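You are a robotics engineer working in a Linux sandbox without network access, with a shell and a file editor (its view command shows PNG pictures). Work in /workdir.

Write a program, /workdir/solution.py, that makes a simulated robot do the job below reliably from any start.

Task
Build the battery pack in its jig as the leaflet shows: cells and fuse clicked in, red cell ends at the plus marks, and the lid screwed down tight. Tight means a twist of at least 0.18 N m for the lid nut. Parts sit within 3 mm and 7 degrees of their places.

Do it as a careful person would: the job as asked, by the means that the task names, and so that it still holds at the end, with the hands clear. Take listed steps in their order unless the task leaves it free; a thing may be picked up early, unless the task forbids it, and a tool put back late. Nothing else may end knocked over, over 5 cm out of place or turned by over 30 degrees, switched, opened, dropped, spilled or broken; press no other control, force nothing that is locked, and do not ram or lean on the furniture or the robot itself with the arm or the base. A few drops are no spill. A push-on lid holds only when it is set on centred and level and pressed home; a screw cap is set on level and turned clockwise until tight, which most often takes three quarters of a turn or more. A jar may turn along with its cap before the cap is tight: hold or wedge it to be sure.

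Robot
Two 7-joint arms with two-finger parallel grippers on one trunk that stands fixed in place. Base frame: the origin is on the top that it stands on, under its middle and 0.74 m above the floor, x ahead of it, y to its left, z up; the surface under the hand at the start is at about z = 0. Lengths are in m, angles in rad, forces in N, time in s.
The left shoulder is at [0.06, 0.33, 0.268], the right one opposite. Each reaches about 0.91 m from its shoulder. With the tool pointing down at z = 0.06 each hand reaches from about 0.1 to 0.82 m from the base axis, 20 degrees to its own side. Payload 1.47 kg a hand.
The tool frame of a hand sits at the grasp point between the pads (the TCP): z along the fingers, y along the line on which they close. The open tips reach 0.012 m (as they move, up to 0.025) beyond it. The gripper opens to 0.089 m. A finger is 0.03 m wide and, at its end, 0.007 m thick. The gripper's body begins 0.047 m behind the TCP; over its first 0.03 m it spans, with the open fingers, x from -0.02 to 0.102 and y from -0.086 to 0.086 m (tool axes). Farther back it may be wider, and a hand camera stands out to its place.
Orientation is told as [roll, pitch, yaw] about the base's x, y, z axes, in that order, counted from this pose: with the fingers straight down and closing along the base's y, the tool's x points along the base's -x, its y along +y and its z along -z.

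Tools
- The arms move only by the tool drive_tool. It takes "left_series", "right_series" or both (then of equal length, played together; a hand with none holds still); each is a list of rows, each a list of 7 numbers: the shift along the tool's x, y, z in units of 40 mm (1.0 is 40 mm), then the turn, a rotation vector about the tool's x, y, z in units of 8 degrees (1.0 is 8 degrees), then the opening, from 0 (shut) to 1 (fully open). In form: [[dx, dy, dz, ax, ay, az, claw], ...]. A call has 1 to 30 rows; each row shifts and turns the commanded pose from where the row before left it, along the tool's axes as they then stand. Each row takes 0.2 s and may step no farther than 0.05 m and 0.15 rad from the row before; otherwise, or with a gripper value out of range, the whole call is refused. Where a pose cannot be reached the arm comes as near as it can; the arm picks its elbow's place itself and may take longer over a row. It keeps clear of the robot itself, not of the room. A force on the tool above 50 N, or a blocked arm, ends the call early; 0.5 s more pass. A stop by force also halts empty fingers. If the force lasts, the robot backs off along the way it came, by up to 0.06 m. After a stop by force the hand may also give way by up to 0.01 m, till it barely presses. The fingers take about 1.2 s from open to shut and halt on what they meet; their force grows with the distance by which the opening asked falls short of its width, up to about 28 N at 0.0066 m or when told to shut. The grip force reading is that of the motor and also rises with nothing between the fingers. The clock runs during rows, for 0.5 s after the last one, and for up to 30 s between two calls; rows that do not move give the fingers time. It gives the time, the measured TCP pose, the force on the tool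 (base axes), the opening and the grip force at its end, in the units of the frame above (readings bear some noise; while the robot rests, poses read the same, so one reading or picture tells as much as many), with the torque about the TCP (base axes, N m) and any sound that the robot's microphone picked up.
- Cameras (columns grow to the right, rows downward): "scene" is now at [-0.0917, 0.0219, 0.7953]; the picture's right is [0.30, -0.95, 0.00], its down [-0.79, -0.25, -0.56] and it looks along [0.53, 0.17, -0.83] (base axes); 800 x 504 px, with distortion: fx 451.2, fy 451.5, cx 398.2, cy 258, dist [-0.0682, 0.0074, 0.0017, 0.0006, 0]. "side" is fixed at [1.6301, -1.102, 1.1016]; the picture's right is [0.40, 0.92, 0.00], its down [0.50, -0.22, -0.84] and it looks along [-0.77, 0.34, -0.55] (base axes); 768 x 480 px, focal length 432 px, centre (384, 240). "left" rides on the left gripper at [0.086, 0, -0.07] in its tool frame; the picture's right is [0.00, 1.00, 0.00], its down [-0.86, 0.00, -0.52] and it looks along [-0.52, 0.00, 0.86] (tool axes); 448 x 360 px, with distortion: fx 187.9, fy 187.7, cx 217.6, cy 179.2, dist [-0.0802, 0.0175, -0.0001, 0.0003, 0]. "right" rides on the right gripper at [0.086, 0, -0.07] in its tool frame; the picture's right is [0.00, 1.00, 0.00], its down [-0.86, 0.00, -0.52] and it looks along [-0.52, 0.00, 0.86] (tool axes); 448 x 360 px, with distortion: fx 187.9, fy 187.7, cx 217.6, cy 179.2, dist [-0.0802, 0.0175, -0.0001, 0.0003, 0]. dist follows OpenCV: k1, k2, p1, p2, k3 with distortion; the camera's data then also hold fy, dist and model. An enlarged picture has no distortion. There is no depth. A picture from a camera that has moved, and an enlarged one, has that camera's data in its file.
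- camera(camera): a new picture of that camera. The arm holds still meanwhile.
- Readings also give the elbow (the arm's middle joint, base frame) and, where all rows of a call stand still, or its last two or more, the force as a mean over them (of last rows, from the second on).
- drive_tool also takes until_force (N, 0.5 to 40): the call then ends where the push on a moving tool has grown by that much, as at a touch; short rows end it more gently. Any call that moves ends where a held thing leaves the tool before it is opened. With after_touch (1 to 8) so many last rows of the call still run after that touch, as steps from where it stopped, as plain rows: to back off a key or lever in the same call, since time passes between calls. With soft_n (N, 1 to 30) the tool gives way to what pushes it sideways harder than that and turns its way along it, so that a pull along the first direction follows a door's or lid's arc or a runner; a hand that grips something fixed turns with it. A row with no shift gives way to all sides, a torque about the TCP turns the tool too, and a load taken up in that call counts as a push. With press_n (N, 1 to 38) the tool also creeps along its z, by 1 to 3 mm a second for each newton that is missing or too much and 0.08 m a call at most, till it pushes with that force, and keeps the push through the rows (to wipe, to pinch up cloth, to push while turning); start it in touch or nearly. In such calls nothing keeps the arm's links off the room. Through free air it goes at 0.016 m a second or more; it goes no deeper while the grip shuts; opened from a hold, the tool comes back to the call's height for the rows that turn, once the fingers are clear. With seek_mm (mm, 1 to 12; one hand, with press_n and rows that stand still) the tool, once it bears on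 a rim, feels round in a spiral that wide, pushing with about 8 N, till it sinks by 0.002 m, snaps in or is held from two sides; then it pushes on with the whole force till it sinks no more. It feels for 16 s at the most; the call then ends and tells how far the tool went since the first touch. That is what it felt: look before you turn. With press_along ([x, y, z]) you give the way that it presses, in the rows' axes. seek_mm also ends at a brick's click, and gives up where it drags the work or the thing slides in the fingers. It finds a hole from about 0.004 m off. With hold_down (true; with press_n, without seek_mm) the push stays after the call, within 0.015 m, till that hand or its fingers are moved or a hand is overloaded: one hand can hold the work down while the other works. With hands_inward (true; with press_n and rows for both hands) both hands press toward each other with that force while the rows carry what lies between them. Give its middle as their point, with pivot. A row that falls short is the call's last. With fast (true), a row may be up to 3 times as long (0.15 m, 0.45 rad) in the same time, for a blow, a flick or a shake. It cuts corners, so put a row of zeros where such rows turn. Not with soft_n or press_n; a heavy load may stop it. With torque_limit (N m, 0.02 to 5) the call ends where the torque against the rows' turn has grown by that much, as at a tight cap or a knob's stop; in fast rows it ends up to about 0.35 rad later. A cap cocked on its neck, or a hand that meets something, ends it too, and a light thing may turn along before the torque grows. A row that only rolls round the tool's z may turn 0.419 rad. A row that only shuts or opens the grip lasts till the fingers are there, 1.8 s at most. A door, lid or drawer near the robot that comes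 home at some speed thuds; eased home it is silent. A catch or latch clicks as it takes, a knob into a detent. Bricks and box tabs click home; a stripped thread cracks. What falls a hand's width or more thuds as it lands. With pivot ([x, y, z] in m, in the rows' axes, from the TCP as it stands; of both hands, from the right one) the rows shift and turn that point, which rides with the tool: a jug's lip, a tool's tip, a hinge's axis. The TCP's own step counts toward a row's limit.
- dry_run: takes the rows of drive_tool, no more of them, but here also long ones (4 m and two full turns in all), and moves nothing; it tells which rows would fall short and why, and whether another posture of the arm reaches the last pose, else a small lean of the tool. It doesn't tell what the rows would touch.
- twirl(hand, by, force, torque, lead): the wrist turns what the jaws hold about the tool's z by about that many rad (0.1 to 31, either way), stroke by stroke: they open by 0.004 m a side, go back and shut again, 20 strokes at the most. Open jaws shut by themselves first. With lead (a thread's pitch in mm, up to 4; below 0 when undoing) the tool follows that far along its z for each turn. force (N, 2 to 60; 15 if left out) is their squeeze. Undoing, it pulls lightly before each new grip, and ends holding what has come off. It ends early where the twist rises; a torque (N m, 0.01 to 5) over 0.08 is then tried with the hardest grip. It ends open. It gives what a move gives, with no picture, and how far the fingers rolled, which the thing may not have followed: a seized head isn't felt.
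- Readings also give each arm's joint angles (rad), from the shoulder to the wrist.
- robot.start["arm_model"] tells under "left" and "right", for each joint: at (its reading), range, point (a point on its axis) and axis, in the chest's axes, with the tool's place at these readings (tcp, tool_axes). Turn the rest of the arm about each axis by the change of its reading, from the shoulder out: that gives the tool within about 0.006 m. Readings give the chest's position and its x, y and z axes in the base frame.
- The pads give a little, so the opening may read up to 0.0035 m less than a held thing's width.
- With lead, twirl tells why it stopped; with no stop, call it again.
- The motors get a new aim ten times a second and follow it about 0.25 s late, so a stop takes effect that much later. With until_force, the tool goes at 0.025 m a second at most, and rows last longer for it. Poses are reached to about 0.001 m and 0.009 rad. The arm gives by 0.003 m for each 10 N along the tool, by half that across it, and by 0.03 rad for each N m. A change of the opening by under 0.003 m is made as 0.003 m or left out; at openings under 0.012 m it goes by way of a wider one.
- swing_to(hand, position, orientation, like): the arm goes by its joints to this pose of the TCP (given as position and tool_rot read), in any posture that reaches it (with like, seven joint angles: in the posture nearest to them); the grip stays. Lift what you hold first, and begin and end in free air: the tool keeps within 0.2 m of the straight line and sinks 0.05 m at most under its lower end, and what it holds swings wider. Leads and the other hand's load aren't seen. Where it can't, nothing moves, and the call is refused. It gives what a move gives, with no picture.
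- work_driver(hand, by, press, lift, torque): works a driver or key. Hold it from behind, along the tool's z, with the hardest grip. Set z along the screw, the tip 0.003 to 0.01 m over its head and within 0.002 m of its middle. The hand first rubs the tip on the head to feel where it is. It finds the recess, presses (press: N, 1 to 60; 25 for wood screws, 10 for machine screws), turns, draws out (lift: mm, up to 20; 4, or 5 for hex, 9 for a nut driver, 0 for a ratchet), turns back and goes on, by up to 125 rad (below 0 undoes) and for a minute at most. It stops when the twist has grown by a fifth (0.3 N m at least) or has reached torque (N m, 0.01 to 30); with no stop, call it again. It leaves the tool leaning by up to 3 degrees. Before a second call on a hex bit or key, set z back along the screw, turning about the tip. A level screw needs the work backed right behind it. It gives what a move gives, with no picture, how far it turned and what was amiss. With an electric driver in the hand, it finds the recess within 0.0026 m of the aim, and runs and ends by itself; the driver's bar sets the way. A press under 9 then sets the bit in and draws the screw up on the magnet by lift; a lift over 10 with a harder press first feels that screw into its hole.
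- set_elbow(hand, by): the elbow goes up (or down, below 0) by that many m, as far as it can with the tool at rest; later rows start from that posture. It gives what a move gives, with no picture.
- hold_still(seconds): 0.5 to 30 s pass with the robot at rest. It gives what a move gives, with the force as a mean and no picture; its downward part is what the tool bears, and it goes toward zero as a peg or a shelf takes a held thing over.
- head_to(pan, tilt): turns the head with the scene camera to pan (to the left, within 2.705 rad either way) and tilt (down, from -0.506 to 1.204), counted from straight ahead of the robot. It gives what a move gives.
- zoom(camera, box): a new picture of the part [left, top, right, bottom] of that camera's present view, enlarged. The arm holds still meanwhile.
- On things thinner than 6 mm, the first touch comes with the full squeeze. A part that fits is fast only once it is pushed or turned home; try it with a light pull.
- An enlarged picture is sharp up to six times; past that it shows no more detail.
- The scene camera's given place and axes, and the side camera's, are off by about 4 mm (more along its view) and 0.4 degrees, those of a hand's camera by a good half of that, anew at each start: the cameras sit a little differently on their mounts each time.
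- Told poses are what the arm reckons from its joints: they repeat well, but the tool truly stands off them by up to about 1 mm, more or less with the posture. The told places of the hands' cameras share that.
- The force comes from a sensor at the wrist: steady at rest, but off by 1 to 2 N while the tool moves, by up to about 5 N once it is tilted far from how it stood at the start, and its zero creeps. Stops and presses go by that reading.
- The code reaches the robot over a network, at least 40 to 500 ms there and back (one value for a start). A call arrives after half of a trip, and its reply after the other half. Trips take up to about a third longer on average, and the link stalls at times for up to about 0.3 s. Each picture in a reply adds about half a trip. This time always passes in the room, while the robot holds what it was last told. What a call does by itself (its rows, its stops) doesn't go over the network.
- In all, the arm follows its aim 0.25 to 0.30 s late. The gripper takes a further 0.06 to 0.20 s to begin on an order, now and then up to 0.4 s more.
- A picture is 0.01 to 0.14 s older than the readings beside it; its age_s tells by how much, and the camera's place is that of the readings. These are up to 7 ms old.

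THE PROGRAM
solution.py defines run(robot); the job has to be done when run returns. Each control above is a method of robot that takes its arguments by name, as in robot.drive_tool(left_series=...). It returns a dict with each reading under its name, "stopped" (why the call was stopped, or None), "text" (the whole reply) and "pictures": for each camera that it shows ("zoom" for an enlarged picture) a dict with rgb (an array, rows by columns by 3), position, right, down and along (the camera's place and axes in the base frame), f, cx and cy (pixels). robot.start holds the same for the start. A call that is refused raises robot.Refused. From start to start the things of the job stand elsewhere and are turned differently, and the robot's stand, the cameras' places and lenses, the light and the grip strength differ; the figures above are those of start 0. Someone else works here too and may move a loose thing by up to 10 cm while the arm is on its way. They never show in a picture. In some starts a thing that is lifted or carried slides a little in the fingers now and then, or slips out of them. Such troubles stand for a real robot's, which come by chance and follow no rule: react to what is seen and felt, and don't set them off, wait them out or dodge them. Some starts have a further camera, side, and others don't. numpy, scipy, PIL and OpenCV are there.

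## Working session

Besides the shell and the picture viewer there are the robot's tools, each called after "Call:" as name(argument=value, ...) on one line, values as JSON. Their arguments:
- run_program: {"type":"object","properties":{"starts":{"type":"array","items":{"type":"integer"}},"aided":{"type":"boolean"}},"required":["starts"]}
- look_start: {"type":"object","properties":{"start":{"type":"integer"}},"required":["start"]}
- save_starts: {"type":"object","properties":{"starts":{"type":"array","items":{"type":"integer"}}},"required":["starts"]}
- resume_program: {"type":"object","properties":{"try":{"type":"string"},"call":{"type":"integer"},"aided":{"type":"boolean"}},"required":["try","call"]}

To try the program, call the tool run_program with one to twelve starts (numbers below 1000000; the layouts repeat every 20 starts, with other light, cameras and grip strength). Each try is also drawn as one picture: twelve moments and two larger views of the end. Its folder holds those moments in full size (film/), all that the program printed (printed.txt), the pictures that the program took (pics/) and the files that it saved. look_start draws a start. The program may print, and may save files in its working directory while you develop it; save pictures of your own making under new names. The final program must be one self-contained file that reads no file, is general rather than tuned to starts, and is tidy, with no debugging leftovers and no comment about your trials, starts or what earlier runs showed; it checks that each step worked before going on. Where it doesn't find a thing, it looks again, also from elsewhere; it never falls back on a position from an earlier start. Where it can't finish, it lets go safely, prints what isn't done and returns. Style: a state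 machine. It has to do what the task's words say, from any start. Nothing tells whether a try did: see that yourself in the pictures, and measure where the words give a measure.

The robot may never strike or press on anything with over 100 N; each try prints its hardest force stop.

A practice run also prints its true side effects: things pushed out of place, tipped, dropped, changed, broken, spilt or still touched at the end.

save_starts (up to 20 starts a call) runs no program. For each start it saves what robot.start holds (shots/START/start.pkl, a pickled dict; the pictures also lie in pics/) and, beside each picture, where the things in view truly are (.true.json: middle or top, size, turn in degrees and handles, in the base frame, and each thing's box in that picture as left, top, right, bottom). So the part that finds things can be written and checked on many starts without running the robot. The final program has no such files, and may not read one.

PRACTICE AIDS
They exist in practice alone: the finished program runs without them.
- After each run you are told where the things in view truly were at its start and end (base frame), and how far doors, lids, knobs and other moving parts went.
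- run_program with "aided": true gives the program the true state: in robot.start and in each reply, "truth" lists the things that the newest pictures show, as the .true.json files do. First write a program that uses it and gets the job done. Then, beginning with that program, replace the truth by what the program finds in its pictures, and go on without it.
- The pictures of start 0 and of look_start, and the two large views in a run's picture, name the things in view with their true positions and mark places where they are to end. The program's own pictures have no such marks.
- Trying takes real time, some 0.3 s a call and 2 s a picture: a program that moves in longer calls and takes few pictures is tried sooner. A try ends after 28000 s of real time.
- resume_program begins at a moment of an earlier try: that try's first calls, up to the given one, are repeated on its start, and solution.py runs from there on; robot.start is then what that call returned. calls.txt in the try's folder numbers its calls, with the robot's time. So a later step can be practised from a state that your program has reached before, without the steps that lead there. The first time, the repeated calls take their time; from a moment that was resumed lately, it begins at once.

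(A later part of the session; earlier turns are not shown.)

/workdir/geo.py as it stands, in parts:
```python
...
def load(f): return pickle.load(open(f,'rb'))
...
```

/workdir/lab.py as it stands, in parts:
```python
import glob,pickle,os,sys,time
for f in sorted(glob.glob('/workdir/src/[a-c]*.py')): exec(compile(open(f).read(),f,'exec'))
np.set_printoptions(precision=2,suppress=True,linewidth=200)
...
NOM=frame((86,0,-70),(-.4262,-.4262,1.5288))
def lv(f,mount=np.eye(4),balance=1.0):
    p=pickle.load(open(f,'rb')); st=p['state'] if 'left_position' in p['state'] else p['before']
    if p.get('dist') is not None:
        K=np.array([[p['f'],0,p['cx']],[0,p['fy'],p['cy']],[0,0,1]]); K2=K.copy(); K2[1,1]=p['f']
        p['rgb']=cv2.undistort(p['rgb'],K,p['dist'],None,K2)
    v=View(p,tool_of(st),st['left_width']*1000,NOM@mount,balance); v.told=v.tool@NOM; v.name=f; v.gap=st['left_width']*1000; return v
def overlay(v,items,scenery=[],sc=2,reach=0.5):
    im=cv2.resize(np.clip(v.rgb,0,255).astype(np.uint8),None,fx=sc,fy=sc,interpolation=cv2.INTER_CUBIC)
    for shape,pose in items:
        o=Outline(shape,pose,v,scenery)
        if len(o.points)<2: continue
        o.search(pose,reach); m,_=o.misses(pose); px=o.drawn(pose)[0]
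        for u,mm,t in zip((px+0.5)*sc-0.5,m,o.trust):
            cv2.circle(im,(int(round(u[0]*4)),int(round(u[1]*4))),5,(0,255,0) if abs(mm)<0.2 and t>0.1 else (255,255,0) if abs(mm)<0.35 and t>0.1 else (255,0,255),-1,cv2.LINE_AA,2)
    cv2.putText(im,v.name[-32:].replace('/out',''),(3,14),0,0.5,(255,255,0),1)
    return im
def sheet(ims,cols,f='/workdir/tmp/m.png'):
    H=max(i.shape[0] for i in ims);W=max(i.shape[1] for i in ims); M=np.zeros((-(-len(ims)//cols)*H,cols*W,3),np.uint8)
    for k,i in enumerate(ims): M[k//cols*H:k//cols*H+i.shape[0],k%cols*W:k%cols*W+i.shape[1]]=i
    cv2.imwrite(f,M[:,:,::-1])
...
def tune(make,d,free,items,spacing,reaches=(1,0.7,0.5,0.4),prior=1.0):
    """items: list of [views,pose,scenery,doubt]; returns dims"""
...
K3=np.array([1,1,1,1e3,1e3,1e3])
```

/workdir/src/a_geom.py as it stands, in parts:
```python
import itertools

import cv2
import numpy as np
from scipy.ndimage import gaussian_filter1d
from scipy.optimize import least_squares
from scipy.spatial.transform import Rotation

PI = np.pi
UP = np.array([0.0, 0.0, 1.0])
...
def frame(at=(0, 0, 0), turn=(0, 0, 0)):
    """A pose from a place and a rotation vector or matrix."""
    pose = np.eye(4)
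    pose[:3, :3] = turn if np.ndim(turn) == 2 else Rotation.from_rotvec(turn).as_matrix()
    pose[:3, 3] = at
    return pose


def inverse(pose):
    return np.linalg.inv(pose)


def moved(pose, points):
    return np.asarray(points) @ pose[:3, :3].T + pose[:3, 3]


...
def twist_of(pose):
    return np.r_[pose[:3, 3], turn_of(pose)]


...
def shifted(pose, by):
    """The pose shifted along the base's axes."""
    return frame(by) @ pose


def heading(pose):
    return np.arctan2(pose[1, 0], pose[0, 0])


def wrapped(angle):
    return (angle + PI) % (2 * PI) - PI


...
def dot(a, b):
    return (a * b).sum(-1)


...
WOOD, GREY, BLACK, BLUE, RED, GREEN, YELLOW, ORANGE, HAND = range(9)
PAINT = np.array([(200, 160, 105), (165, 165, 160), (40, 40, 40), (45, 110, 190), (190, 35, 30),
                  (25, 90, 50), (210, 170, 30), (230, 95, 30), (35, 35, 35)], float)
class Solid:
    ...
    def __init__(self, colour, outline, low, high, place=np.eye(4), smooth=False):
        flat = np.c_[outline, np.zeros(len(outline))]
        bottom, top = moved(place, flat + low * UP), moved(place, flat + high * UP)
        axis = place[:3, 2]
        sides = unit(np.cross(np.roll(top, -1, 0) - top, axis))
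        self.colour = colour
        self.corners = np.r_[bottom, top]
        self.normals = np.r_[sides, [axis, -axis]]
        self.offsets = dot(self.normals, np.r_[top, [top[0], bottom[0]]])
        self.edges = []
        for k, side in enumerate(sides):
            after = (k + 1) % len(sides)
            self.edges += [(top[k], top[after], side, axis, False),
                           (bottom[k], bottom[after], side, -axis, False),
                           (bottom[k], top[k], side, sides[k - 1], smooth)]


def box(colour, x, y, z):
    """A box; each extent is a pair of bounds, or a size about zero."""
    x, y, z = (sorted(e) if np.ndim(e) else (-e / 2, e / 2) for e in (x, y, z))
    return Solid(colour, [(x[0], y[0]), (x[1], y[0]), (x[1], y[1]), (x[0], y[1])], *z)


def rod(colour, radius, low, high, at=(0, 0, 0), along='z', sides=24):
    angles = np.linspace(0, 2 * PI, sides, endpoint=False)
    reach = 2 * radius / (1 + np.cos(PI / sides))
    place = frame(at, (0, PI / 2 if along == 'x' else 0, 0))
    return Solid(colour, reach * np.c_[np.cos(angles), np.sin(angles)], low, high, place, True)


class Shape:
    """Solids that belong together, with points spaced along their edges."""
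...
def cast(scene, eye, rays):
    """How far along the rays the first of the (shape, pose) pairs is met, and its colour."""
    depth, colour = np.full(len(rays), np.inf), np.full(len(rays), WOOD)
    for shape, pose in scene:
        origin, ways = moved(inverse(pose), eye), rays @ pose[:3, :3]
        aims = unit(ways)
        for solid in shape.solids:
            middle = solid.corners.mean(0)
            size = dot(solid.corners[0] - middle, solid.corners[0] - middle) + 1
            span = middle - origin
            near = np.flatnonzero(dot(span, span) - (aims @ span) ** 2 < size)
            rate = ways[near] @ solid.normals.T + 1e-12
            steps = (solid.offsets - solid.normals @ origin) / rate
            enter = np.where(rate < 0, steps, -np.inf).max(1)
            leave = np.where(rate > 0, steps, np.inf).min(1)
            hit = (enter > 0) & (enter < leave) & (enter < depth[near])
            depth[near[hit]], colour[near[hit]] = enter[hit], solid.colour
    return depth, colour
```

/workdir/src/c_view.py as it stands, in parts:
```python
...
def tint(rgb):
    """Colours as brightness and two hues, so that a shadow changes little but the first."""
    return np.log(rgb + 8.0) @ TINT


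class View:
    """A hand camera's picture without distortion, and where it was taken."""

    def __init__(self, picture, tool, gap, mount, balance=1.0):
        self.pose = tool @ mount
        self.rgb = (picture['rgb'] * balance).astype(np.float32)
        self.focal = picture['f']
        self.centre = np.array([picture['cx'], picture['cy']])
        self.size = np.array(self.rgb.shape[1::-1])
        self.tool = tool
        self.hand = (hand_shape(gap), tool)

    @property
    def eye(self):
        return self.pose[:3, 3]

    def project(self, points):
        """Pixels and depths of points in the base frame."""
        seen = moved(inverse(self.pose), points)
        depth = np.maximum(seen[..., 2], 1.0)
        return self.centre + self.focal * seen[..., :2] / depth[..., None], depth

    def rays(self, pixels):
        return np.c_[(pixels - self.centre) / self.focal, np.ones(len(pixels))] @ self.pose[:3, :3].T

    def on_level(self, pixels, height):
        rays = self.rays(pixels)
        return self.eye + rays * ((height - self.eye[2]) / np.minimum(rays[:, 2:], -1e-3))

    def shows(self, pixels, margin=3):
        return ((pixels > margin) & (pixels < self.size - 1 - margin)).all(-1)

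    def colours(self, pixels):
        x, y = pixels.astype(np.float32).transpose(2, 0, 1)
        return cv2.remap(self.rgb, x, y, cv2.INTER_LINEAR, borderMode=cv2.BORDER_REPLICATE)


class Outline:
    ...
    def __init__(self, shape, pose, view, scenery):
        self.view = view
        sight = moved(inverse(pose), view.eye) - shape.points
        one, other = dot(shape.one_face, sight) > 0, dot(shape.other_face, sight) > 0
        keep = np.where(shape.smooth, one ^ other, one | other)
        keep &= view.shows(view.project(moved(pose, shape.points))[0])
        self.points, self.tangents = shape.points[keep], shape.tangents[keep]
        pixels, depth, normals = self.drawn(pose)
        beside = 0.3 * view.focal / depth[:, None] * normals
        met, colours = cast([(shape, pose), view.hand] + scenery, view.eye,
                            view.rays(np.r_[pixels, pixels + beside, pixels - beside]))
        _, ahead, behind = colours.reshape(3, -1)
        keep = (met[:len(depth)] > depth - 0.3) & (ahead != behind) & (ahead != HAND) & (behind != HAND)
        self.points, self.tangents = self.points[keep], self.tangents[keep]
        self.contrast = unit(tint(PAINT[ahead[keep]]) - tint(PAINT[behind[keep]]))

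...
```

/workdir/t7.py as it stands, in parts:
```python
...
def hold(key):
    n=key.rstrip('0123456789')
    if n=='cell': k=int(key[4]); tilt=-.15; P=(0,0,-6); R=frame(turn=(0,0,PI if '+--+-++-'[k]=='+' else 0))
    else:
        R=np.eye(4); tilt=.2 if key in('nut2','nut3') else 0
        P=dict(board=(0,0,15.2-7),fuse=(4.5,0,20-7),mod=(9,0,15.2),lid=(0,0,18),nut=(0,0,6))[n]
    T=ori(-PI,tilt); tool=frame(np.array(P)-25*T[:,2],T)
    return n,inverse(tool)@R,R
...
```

View /workdir/tmp/m.png

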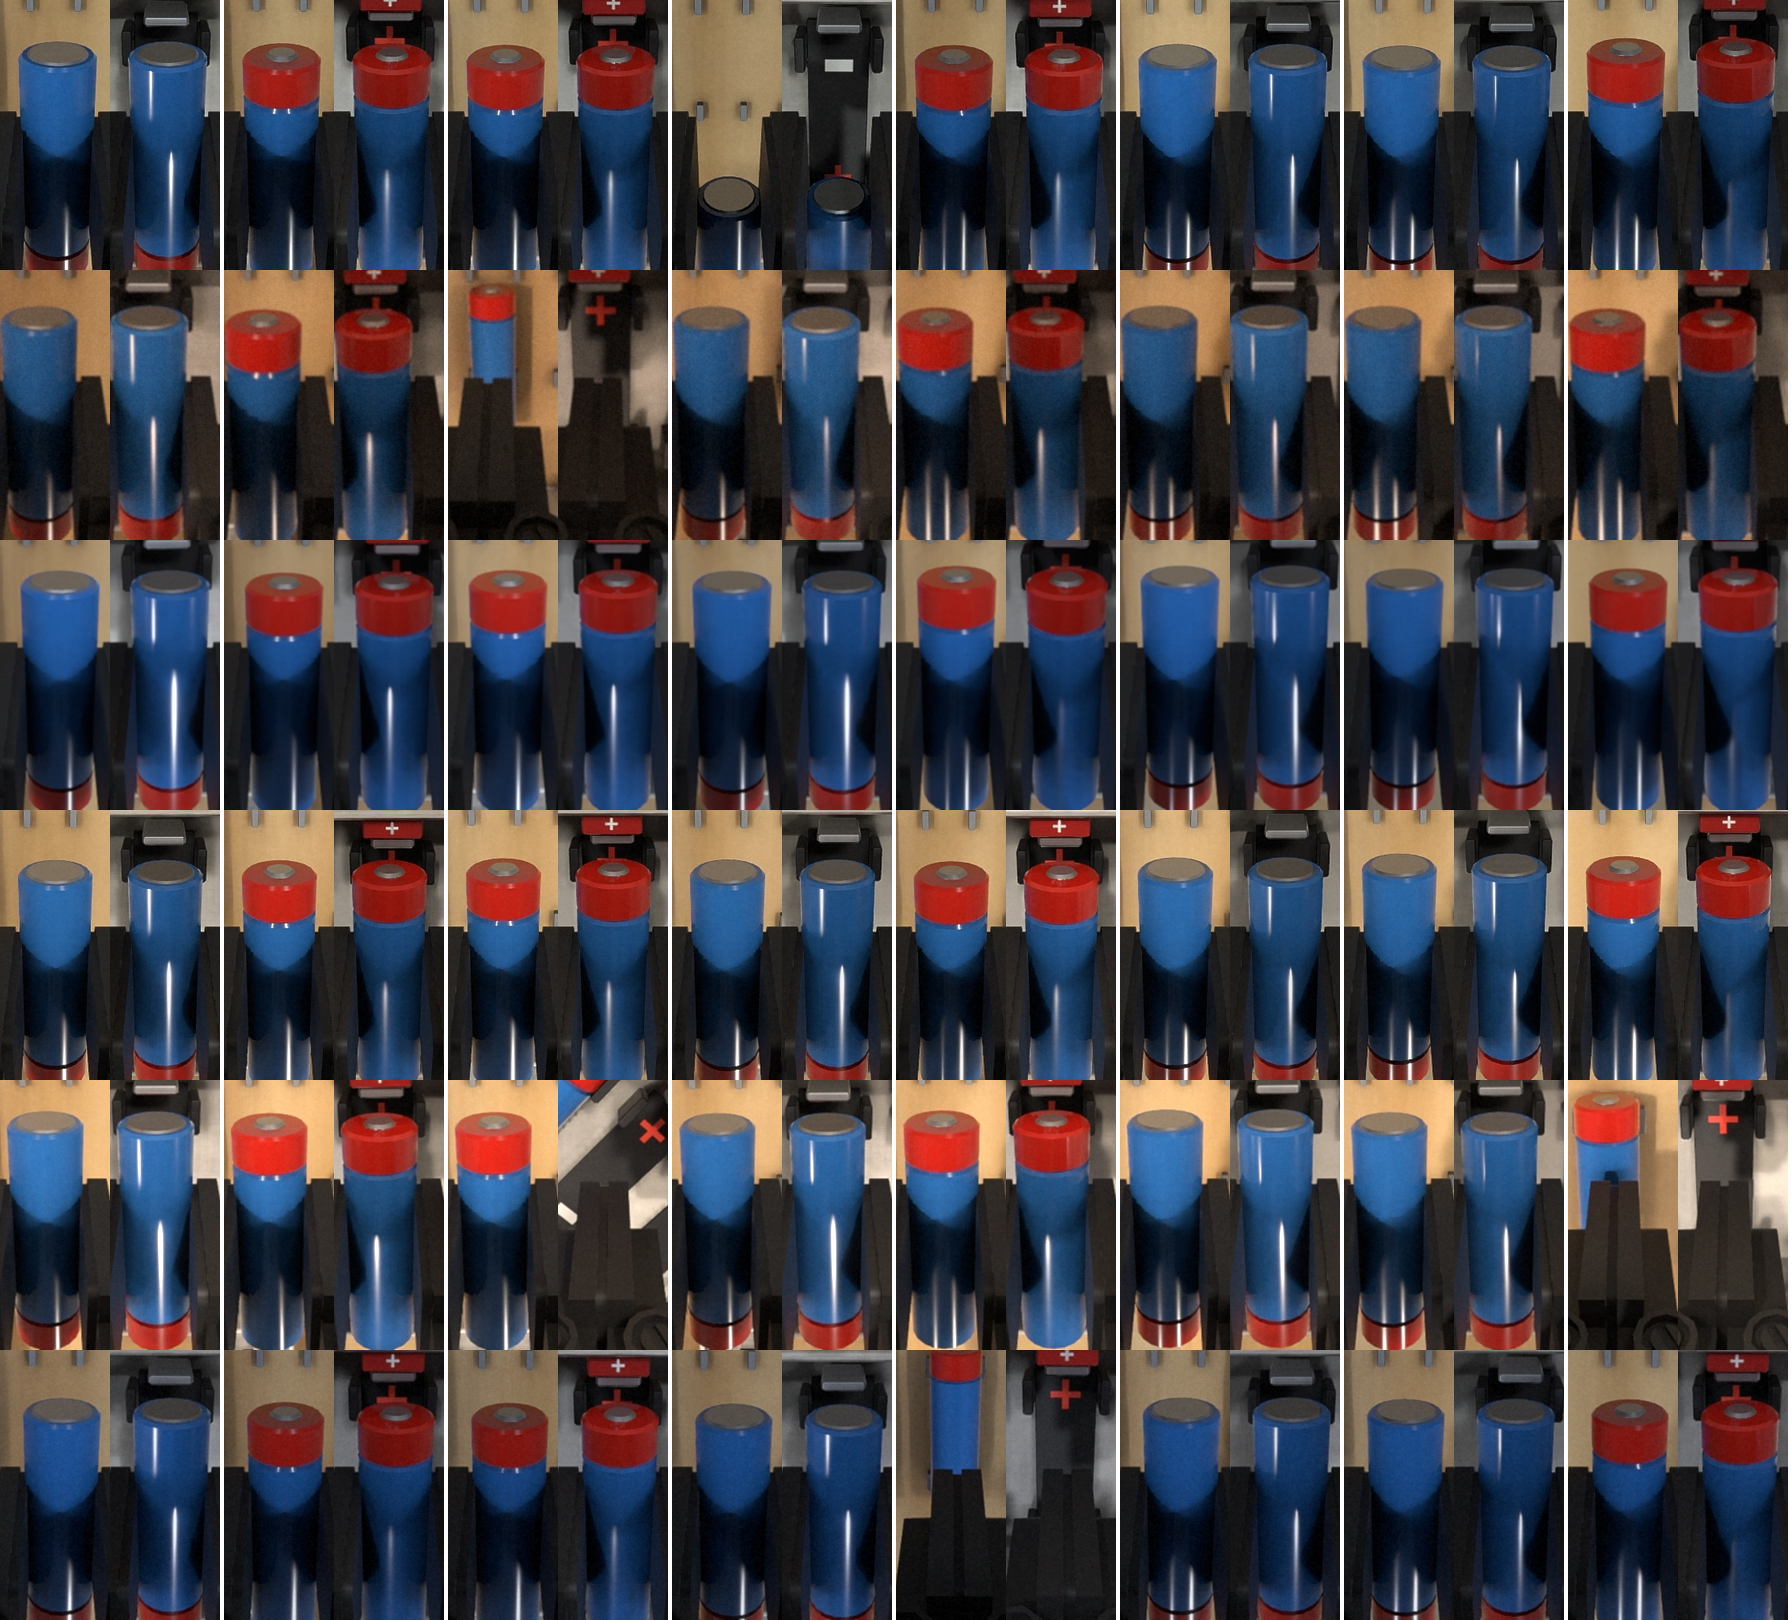

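```bash
cd /workdir && cat >> parts_dev.py <<'EOF'
def cell_solids(d):
    return [rod(BLUE,d['r'],-d['h'],d['c'],along='x'),rod(RED,d['r2'],d['c'],d['h2'],along='x'),rod(GREY,d['rd'],-d['hd'],0,along='x'),rod(GREY,d['rn'],0,d['hn'],along='x',sides=12)]
CELLD=dict(r=8.9,h=31.7,c=22.5,r2=8.9,h2=31.0,rd=7.6,hd=32.3,rn=3.4,hn=32.3)
EOF
cat > t9.py <<'EOF'
from t7 import *
d=dict(CELLD); sh=Shape(cell_solids(d),1.0); items=[]; tags=[]
for s in range(1,7):
    for k in range(8):
        key=f'cell{k}'; n,h,R=hold(key)
        for t in('0hov','1held','3near'):
            v=lv(f'runs/016_start{s}/out/{key}_{t}.pkl',mounts[s])
            if v.gap<2: break
            p0=v.tool@h if t!='0hov' else frame((747.3,75.3+37*k,17.3))@R
            dbt=np.array((2,1,.5,.01,.005,.02))
            p,sc=fit(sh,p0,[v],[],dbt,(3,1.5,.7))
            if sc>0.3: items.append([[v],p,[],dbt]); tags.append((s,k,t,p0,R))
d=tune(cell_solids,d,['r','h','c','r2','h2','rd','hd','rn','hn'],items,1.0,(1,.7,.5,.4,.4))
for t in('0hov','1held','3near'):
    for sg in(1,-1):
        e=np.array([twist_of(inverse(g[3])@it[1])*K3 for it,g in zip(items,tags) if g[2]==t and g[4][0,0]*sg>0]); print(t,sg,e.mean(0),e.std(0))
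pd['cell']=d; pickle.dump(pd,open('tmp/pd.pkl','wb'))
sh=Shape(cell_solids(d),1.0)
sheet([overlay(items[k][0][0],[(sh,items[k][1])],sc=2)[100:,250:650] for k in(1,2,4,5)],4)
for s in range(1,7):
    p=pickle.load(open(f'runs/016_start{s}/out/s1_f.pkl','rb'))['rgb'].astype(float)
    w=np.median(p[340:356,170:280].reshape(-1,3),0); wood=np.median(p[112:130,120:340].reshape(-1,3),0)
    print(s,w,wood,wood/w,wood/w/(wood/w).mean())
EOF
python3 t9.py
```

```text
Traceback (most recent call last):
  File "/workdir/t9.py", line 1, in <module>
    from t7 import *
  File "/workdir/t7.py", line 4, in <module>
    SH={k:Shape(m(pd[k]),1.0) for k,m in MK.items()}
                ~^^^^^^^
  File "/workdir/parts_dev.py", line 48, in cell_solids
    return [rod(BLUE,d['r'],-d['h'],d['c'],along='x'),rod(RED,d['r2'],d['c'],d['h2'],along='x'),rod(GREY,d['rd'],-d['hd'],0,along='x'),rod(GREY,d['rn'],0,d['hn'],along='x',sides=12)]
                                                                                                                  ~^^^^^^
KeyError: 'hd'
```

View /workdir/tmp/m.png

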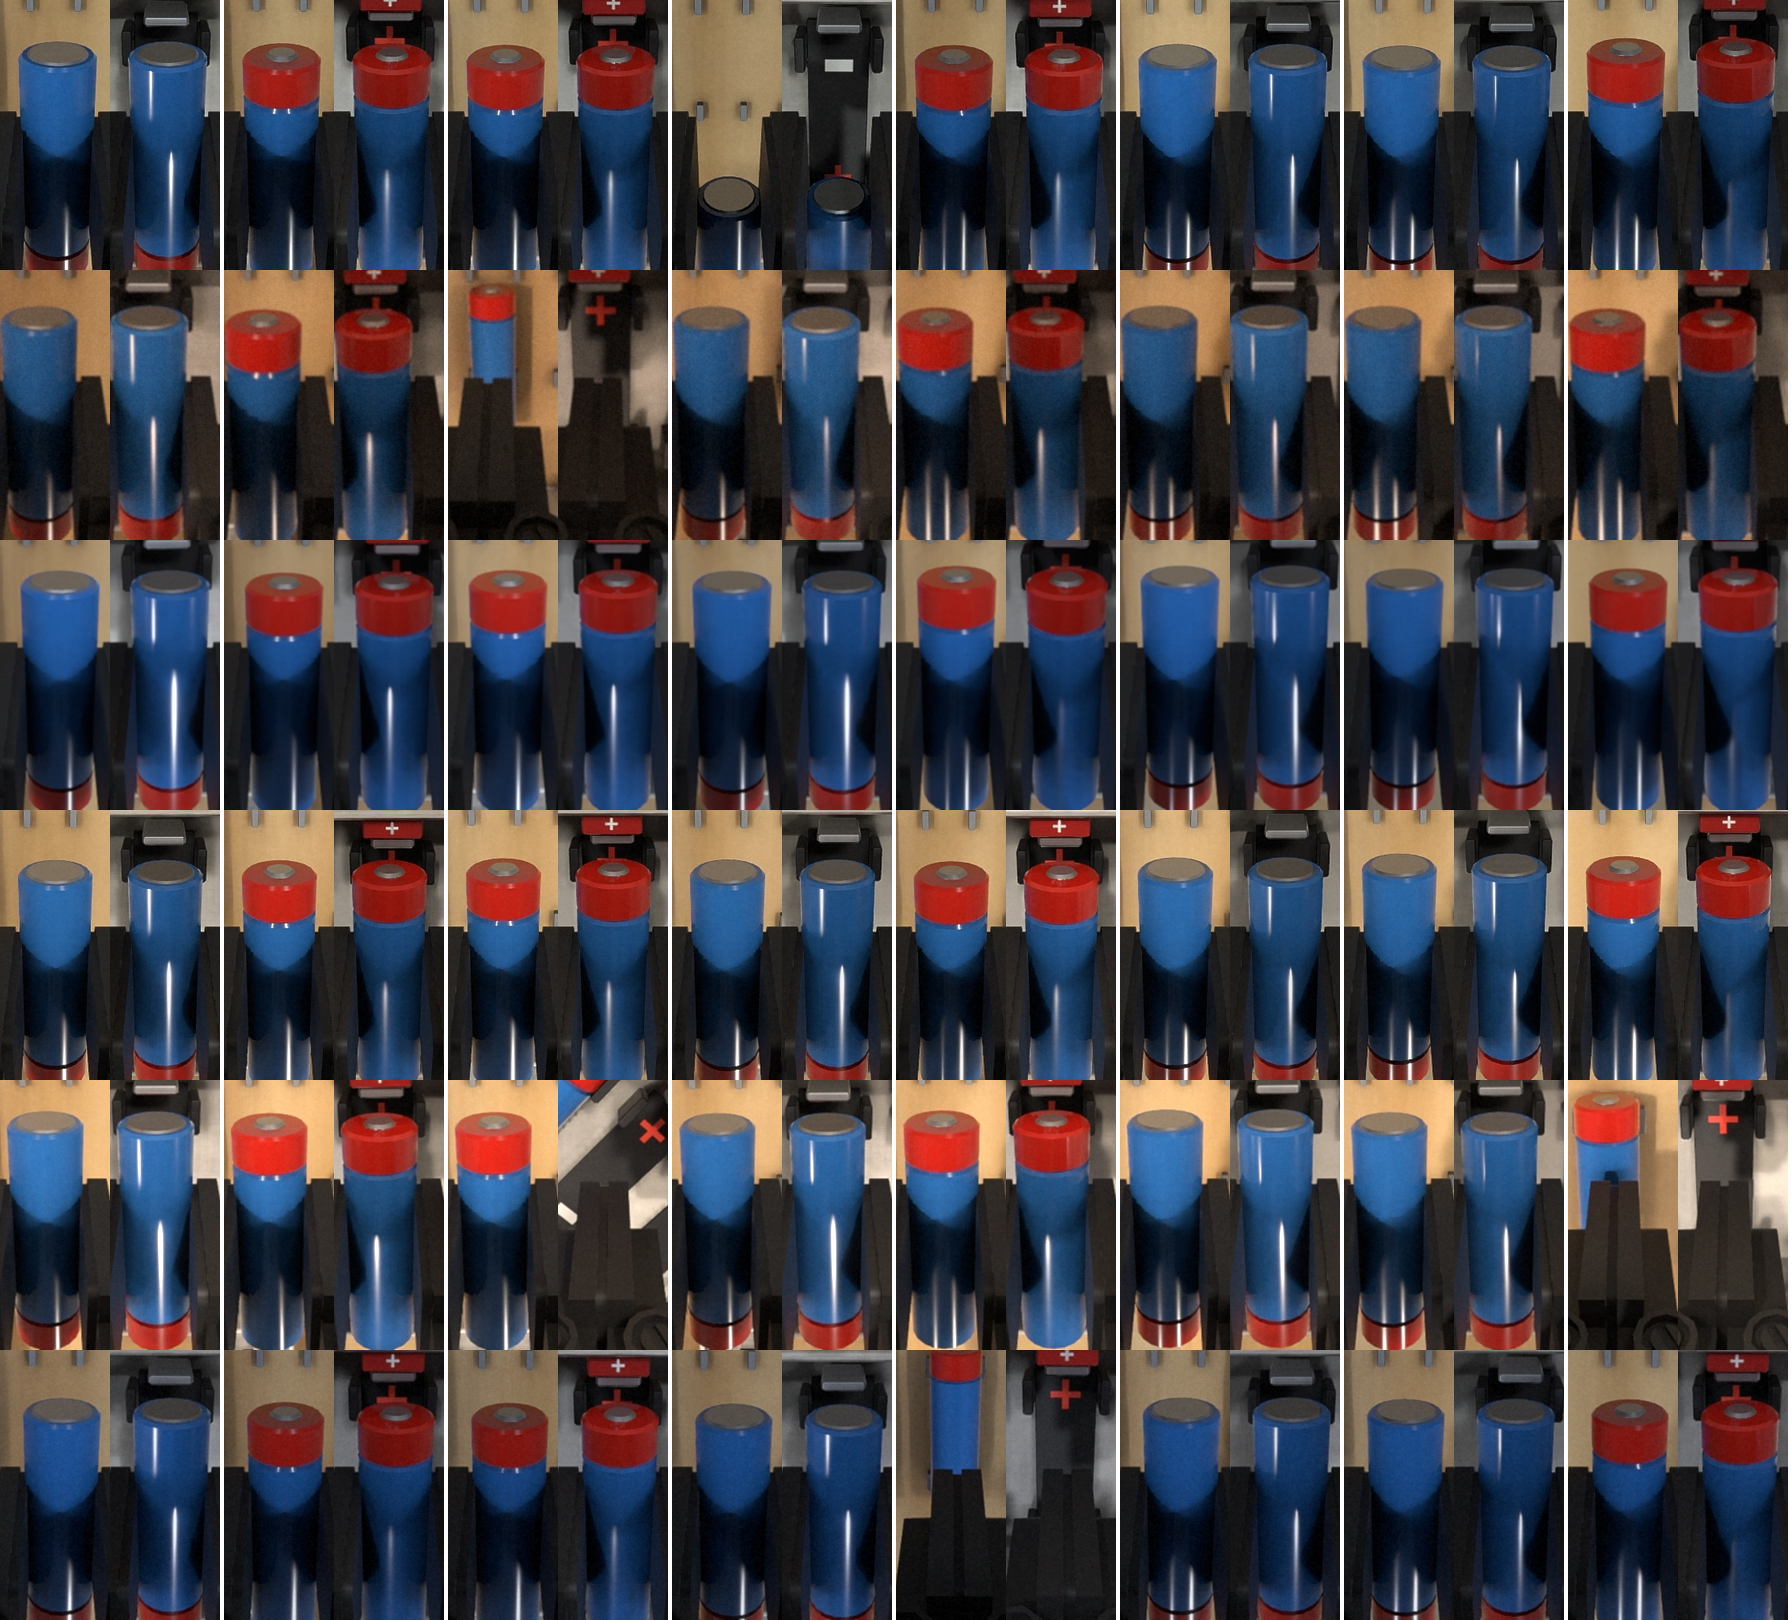

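```bash
cd /workdir && sed -i "s/^MK=dict/pd['cell']={**CELLD,**pd['cell']}\nMK=dict/" t7.py && python3 t9.py
```

```text
r=8.88 h=31.55? c=22.23? r2=8.90 h2=31.38? rd=7.18 hd=31.58? rn=3.64 hn=32.03? | med 0.098
0hov 1 [-0.52  0.61 -0.43 -1.54 -0.86 -2.1 ] [0.39 0.7  0.59 1.84 4.36 3.79]
0hov -1 [ 0.36 -0.62 -0.6   3.21 -3.32 -4.21] [0.6  0.71 1.07 2.18 4.1  3.8 ]
1held 1 [-0.86  0.06 -0.17 -0.08  5.69 -2.44] [0.65 0.17 0.48 1.45 4.62 4.  ]
1held -1 [ 0.69 -0.   -0.06  1.36  1.13 -1.41] [0.61 0.11 0.32 1.42 2.95 3.51]
3near 1 [-0.52  0.19  0.35  1.64  0.62 -6.15] [0.47 0.13 0.57 1.71 3.89 7.23]
3near -1 [ 0.37 -0.    0.29  1.43 -1.25 -2.33] [0.76 0.14 0.42 1.92 3.62 2.74]
1 [182. 183. 181.] [176. 150. 108.] [0.97 0.82 0.6 ] [1.22 1.03 0.75]
2 [193. 169. 149.] [185. 135.  86.] [0.96 0.8  0.58] [1.23 1.03 0.74]
3 [150. 152. 157.] [171. 146. 112.] [1.14 0.96 0.71] [1.22 1.02 0.76]
4 [201. 190. 178.] [217. 175. 121.] [1.08 0.92 0.68] [1.21 1.03 0.76]
5 [255. 255. 245.] [255. 237. 162.] [1.   0.93 0.66] [1.16 1.08 0.77]
6 [128. 130. 136.] [147. 125.  96.] [1.15 0.96 0.71] [1.22 1.02 0.75]
```

```bash
cd /workdir && cp -r src src_old && python3 - <<'EOF'
s=open('src/a_geom.py').read()
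s=s.replace("import itertools\n\nimport cv2","import itertools\nfrom dataclasses import dataclass\nfrom functools import cached_property\n\nimport cv2").replace("from scipy.optimize import least_squares\n","")
s=s.replace('''def heading(pose):''','''def raised(pose, by):
    return shifted(pose, by * UP)


def spun(angle):
    return frame(turn=angle * UP)


def distance(one, other):
    return np.linalg.norm(one[:3, 3] - other[:3, 3])


def heading(pose):''')
s+='''

def intrusion(scene, points):
    """How deep the deepest of the points lies in any of the (shape, pose) pairs."""
    deepest = -np.inf
    for shape, pose in scene:
        inside = moved(inverse(pose), points)
        for solid in shape.solids:
            deepest = max(deepest, (solid.offsets - inside @ solid.normals.T).min(1).max())
    return deepest
'''
s=s.replace('''        self.colour = colour
        self.corners = np.r_[bottom, top]
''','''        self.colour = colour
        self.corners = np.r_[bottom, top]
        self.middle = self.corners.mean(0)
        self.radius = np.linalg.norm(self.corners - self.middle, axis=1).max()
''').replace('''            middle = solid.corners.mean(0)
            size = dot(solid.corners[0] - middle, solid.corners[0] - middle) + 1
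            span = middle - origin
            near = np.flatnonzero(dot(span, span) - (aims @ span) ** 2 < size)
''','''            span = solid.middle - origin
            near = np.flatnonzero(span @ span - (aims @ span) ** 2 < solid.radius ** 2)
            if not len(near):
                continue
''')
open('src/a_geom.py','w').write(s)
EOF
cat > src/b_models.py <<'EOF'


# ------------------------------------------------------------------ the kit

BAYS = [138 - 33 * k for k in range(8)]
STUDS = [(-176, 34), (176, -34), (176, 34), (-176, -34)]


def case_shape():
    """The empty case, with its origin under its middle and the plus marks toward -y."""
    solids = [box(GREY, 372, 92, (0, 4)), box(GREY, (183, 186), 92, (0, 26.5)),
              box(BLACK, (-166.8, -146.8), (17.1, 24.9), (4, 13))]
    for side in (-1, 1):
        solids += [box(GREY, 372, (side * 43, side * 45.6), (0, 26.5)),
                   box(GREY, (-186, -183), (side * 11, side * 45), (0, 26.5)),
                   rod(YELLOW, 2, 8, 15, (-128 + side * 9, side * 24, 0), sides=12)]
    for x in BAYS:
        solids += [box(BLACK, (x - 9.5, x + 9.5), 66, (4, 5.25)),
                   box(GREY, (x - 4.25, x + 4.25), (16.2, 20.4), (5, 6.65)),
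                   box(RED, (x - 4.65, x + 4.65), (-24, -21.85), (5, 6.65)),
                   box(RED, (x - 1.07, x + 1.07), (-27.6, -18.3), (5, 6.65)),
                   box(RED, (x - 7.75, x + 7.75), (-42.1, -35.8), (4, 22.5))]
        for side in (-1, 1):
            solids += [box(GREY, (x - 5.6, x + 5.6), (side * 33.3, side * 35.9), (4, 20.5)),
                       box(BLACK, (x - 12.35, x - 9.5), (side * 19.85, side * 30.2), (4, 15.1)),
                       box(BLACK, (x + 9.5, x + 12.35), (side * 19.85, side * 30.2), (4, 15.1))]
    for x, y in STUDS:
        solids += [rod(GREY, 7, 4, 26.5, (x, y, 0), sides=12), rod(GREY, 3, 26, 36.4, (x, y, 0), sides=8)]
    return Shape(solids, 3)


CASE = case_shape()


@dataclass(eq=False)
class Part:
    """A kind of part. The fingers close on it along its y."""
    name: str
    shape: Shape
    colour: int              # the colour that it is spotted by
    width: float             # its size between the fingers
    opening: float           # how wide the fingers come down on it
    grip: float              # the height of the fingertips on it
    offsets: tuple           # where along its x the fingers may be, best first
    lead_in: float           # from this height over its seat it may touch the case
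    passed: float            # under this height it has passed every rim
    twins: int = 1           # how many turns about its z leave it the same
    clicks: bool = False
    drag: float = 4.5        # the push that it may take before it has passed the rims


CELL = Part('cell', Shape([rod(BLUE, 8.9, -31.6, 22.3, along='x'),
                           rod(RED, 8.9, 22.3, 31.4, along='x'),
                           rod(GREY, 7.2, -31.7, 0, along='x'),
                           rod(GREY, 3.6, 0, 32.1, along='x', sides=12)]),
            BLUE, width=18, opening=25, grip=-6.8, offsets=(0, 8, -8, 16, -16, 24, -24),
            lead_in=15.5, passed=10, clicks=True)
BOARD = Part('protection board', Shape([box(GREEN, 29.8, 60, (0, 1.8)),
                                        box(GREY, 20, 22.1, (1, 14.9)),
                                        box(YELLOW, (-12.5, 0.5), (20.7, 27.6), (1, 8.6)),
                                        rod(GREY, 3, 1, 1.82, (9, 24, 0), sides=12),
                                        rod(GREY, 3, 1, 1.82, (-9, -24, 0), sides=12)]),
             GREEN, width=22, opening=29, grip=8, offsets=(0, 5, -5), lead_in=7.5, passed=2.5)
FUSE = Part('fuse', Shape([box(RED, 18.2, 4.3, (8.1, 20)), box(GREY, 14, 1.3, (0, 8.2))], 0.8),
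            RED, width=5, opening=14, grip=13, offsets=(4.5, 7, 2),
            lead_in=7.5, passed=6, twins=2, clicks=True, drag=13)
MODULE = Part('output module', Shape([box(BLACK, 20, 18, (0, 21)),
                                      rod(GREY, 5.7, -17, 0, (0, 0, 12.4), along='x', sides=16)]),
              BLACK, width=18, opening=26, grip=15, offsets=(9, 7, 11), lead_in=6.5, passed=2.5)
LID = Part('lid', Shape([box(BLACK, 107.6, 13.4, (23.5, 30)),
                         box(BLACK, (-54, -44.5), 13.2, (3, 24)),
                         box(BLACK, (44.5, 54), 13.2, (3, 24))]),
           BLACK, width=14, opening=28, grip=18, offsets=(0,), lead_in=10.5, passed=3, twins=2)
NUT = Part('nut', Shape([rod(ORANGE, 13.1, 5.2, 15), rod(BLACK, 3.15, 6, 15.02, sides=12),
                         rod(YELLOW, 7.5, 0, 5.3, sides=12)]),
           ORANGE, width=25, opening=38, grip=5.5, offsets=(0,), lead_in=7.5, passed=5.8, twins=16)

# The leaflet's order: each part with its seat in the case.
STEPS = ([(CELL, frame((x, 0, 14.7), -PI / 2 * UP)) for x in BAYS]
         + [(BOARD, frame((-128, 0, 8.1))), (FUSE, frame((-156.8, 21, 5.5))),
            (MODULE, frame((-171, 0, 4.2))), (LID, frame((0, 0, 26.5)))]
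         + [(NUT, frame((x, y, 29.5))) for x, y in STUDS])


# ------------------------------------------------------------------ the hand

FULL_GAP = 88.9
TIPS = frame((0, 0, 25))
OPEN_FINGERS = Shape([solid for side in (-1, 1) for solid in (
    box(BLACK, (-14.4, 13.1), (side * 44.45, side * 45.4), (-20, 10.3)),
    box(BLACK, (-16.8, 15.5), (side * 45.4, side * 51.7), (-20, 9.65)),
    box(BLACK, (-8.6, 7.9), (side * 51.7, side * 58.3), (-20, 0)))])


def hand_at(point, yaw, tilt=0.0):
    """The tool's pose with its fingertips at a point; a tilt above 0 lowers the camera."""
    return frame(point, yaw * UP) @ frame(turn=(0, PI - tilt, 0)) @ inverse(TIPS)


def hand_shape(gap):
    """What the hand may hide from its camera."""
    tip, inner = np.interp(gap, (26, 50, 70, 89), (25, 23, 19, 12.6)), gap / 2
    solids = [box(HAND, (-20, 45), 120, (-65, -47))]
    for side in (-1, 1):
        solids += [box(HAND, 34, (side * (inner - 0.6), side * (inner + 8)), (tip - 60, tip + 0.6)),
                   box(HAND, 20, (side * inner, side * (inner + 15)), (tip - 60, tip - 6)),
                   box(HAND, 34, (side * (inner + 3), side * (inner + 35)), (tip - 70, tip - 33))]
    return Shape(solids, 200)


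def hand_points(gap):
    """Points on the fingers and the gripper's body that must stay clear of things."""
    layers = [(np.linspace(-16, 16, 14), gap / 2 + np.array([0, 3.5, 7.2]), (25, 20, 15, 5, -5)),
              (np.linspace(-8, 8, 7), gap / 2 + np.array([10.5, 13.8]), (14.5, 10, 5, -5)),
              ((-16, 0, 16), gap / 2 + np.array([20, 30]), (-12,)),
              ((-20, 20, 60, 102), (0, 43, 86), (-47, -77))]
    half = np.array([point for layer in layers for point in itertools.product(*layer)], float)
    return np.r_[half, half * (1, -1, 1)]
EOF
python3 - <<'EOF'
s=open('/workdir/src/c_view.py').read()
a=s.index('class View:'); b=s.index('    @property\n    def eye')
s=s[:a]+'''class View:
    """A hand camera's picture without distortion, and where it was taken."""

    def __init__(self, picture, tool, gap, mount, balance):
        self.rgb = (picture['rgb'] * balance).astype(np.float32)
        self.focal = picture['f']
        self.centre = np.array([picture['cx'], picture['cy']])
        self.size = np.array(self.rgb.shape[1::-1])
        self.tool, self.pose = tool, tool @ mount
        self.hand = [(hand_shape(gap), tool)]

    @cached_property
    def labels(self):
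        """The nearest of the kit's colours, for each pixel."""
        off = tint(cv2.GaussianBlur(self.rgb, (0, 0), 0.6))[:, :, None] - tint(PAINT[:HAND])
        return (np.square(off) @ (0.25, 1, 1.5)).argmin(2)

'''+s[b:]
s=s.replace("cast([(shape, pose), view.hand] + scenery","cast([(shape, pose)] + view.hand + scenery")
s=s.replace('''    def colours(self, pixels):''','''    def covered(self, scene, colour):
        """The pixels that a scene's solids of this colour account for."""
        mask = np.zeros(self.size[::-1], np.uint8)
        for shape, pose in scene:
            for solid in shape.solids:
                pixels, depth = self.project(moved(pose, solid.corners))
                if solid.colour == colour and depth.min() > 1:
                    cv2.fillConvexPoly(mask, cv2.convexHull(pixels.round().astype(np.int32)), 1)
        return cv2.dilate(mask, np.ones((5, 5), np.uint8)) > 0

    def colours(self, pixels):''')
s+='''

def top_view(shape, rest, colour):
    """Points on a resting shape as seen from above, with their colours and weights.

    Points of no colour (-1) lie round it; the shape's own colour should not show there.
    """
    corners = moved(rest, shape.corners)
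    low, high = corners.min(0), corners.max(0)
    spacing = np.sqrt(np.prod((high - low)[:2] + 10) / 4000)
    x, y = np.meshgrid(*(np.arange(low[k] - 5, high[k] + 5, spacing) for k in (0, 1)))
    eye = (low + high) / 2 + 5000 * UP
    rays = np.c_[x.ravel(), y.ravel(), np.full(x.size, (low[2] + high[2]) / 2)] - eye
    depth, colours = cast([(shape, rest)], eye, rays)
    missed = np.isinf(depth)
    points = eye + rays * np.where(missed, 1, depth)[:, None]
    apart = cv2.distanceTransform(missed.reshape(x.shape).astype(np.uint8), cv2.DIST_L2, 3).ravel()
    colours[missed & (apart * spacing > 3) & (apart * spacing < 6)] = -1
    chosen, weights = [], []
    for shown in set(colours) - {WOOD}:
        members = np.random.default_rng(0).permutation(np.flatnonzero(colours == shown))
        count = min(len(members), 40 if shown in (colour, -1) else 15)
        chosen += list(members[:count])
        weights += [{colour: 1, -1: 0.5, GREY: 0.2}.get(shown, 0.4) * min(1, len(members) / 40) / count] * count
    return points[chosen], colours[chosen], np.array(weights)


class Guesses:
    """The poses at which a resting shape would explain the colours in some views."""

    def __init__(self, shape, colour, rest, views, scenery, levels):
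        self.views, self.colour = views, colour
        self.points, self.colours, self.weights = top_view(shape, rest, colour)
        self.explain(scenery)
        own = self.points[self.colours == colour]
        anchor = own[np.linalg.norm(own - own.mean(0), axis=1).argmin()]
        self.points = self.points - anchor
        self.rest = shifted(rest, -anchor)
        places = self.seeds(levels + anchor[2] - moved(rest, shape.corners)[:, 2].min())
        count = max(24, int(np.linalg.norm(self.points, axis=1).max()))
        self.places = np.repeat(places, count, axis=0)
        self.yaws = np.tile(np.arange(count) * 2 * PI / count, len(places))
        self.rank()

    def explain(self, scenery):
        """Rate each pixel for each colour: 1 if it has it, -1 if not, 0 if that tells nothing."""
        self.evidence = []
        for view in self.views:
            maps = np.zeros((HAND + 1, *view.labels.shape), np.int8)
            for colour in set(self.colours) - {-1}:
                maps[colour] = np.where(view.labels == colour, ~view.covered(scenery, colour), -1)
            maps[-1] = -np.maximum(maps[self.colour], 0)
            self.evidence.append((maps, ~view.covered(view.hand, HAND)))

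    def votes(self, points, colours):
        """The summed evidence for points of these colours, and how many views show each."""
        total = shown = 0
        for view, (maps, free) in zip(self.views, self.evidence):
            pixels = view.project(points)[0]
            x, y = np.moveaxis(np.clip(pixels.round(), 0, view.size - 1).astype(int), -1, 0)
            seen = view.shows(pixels, 0) & free[y, x]
            total, shown = total + maps[colours, y, x] * seen, shown + seen
        return total, shown

    def seeds(self, heights):
        """Places at these heights that have the shape's colour in two views or more."""
        places = []
        for view, (maps, free) in zip(self.views, self.evidence):
            pixels = np.argwhere((maps[self.colour] > 0) & free)[:, ::-1]
            pixels = pixels[::max(1, len(pixels) // 4000)]
            places += [view.on_level(pixels, height) for height in heights]
        places = np.concatenate(places)
        places = places[np.unique((places / 3).round(), axis=0, return_index=True)[1]]
        total, shown = self.votes(places, self.colour)
        places = places[(total >= 2) & (total >= shown - 1)]
        return places[::len(places) // 3000 + 1]

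    def rank(self):
        """Score the guesses, best first, and forget the poor ones."""
        self.scores = np.zeros(len(self.yaws))
        for yaw in np.unique(self.yaws):
            some = self.yaws == yaw
            total, shown = self.votes(self.places[some, None] + moved(spun(yaw), self.points), self.colours)
            weights = self.weights * (self.colours >= 0)
            self.scores[some] = total @ self.weights / np.maximum(shown @ weights, 1.5 * weights.sum())
        self.keep(np.argsort(-self.scores)[:(self.scores > 0.15).sum()])

    def keep(self, some):
        self.places, self.yaws, self.scores = self.places[some], self.yaws[some], self.scores[some]

    def take(self):
        """The best guess left; those much like it are dropped."""
        pose = frame(self.places[0], self.yaws[0] * UP) @ self.rest
        self.keep((np.linalg.norm(self.places - self.places[0], axis=1) > 8)
                  | (abs(wrapped(self.yaws - self.yaws[0])) > 0.6))
        return pose
'''
open('/workdir/src/c_view.py','w').write(s)
s=open('/workdir/lab.py').read()
s=s.replace("import glob,pickle,os,sys,time","import glob,pickle,os,sys,time\nfrom scipy.optimize import least_squares").replace("def lv(f,mount=np.eye(4),balance=1.0):","def lv(f,mount=np.eye(4),balance=None):\n    if balance is None: balance=bal(os.path.dirname(f))")
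s=s.replace("def overlay(","def bal(d):\n    if not os.path.exists(d+'/s1_f.pkl'): return 1.0\n    return 185/np.median(pickle.load(open(d+'/s1_f.pkl','rb'))['rgb'][340:356,170:280].reshape(-1,3),0)\ndef overlay(")
open('/workdir/lab.py','w').write(s)
EOF
cat > t10.py <<'EOF'
from lab import *
ims=[]
for s,n in((1,'s0_z'),(2,'s2_z'),(5,'s1_z'),(6,'s2_z'),(2,'mod_4done'),(5,'nut1_2wide')):
    v=lv(f'runs/016_start{s}/out/{n}.pkl'); ims+=[np.clip(v.rgb,0,255).astype(np.uint8),PAINT[v.labels].astype(np.uint8)]
sheet(ims,4)
EOF
python3 t10.py
```

```text
(no output)
```

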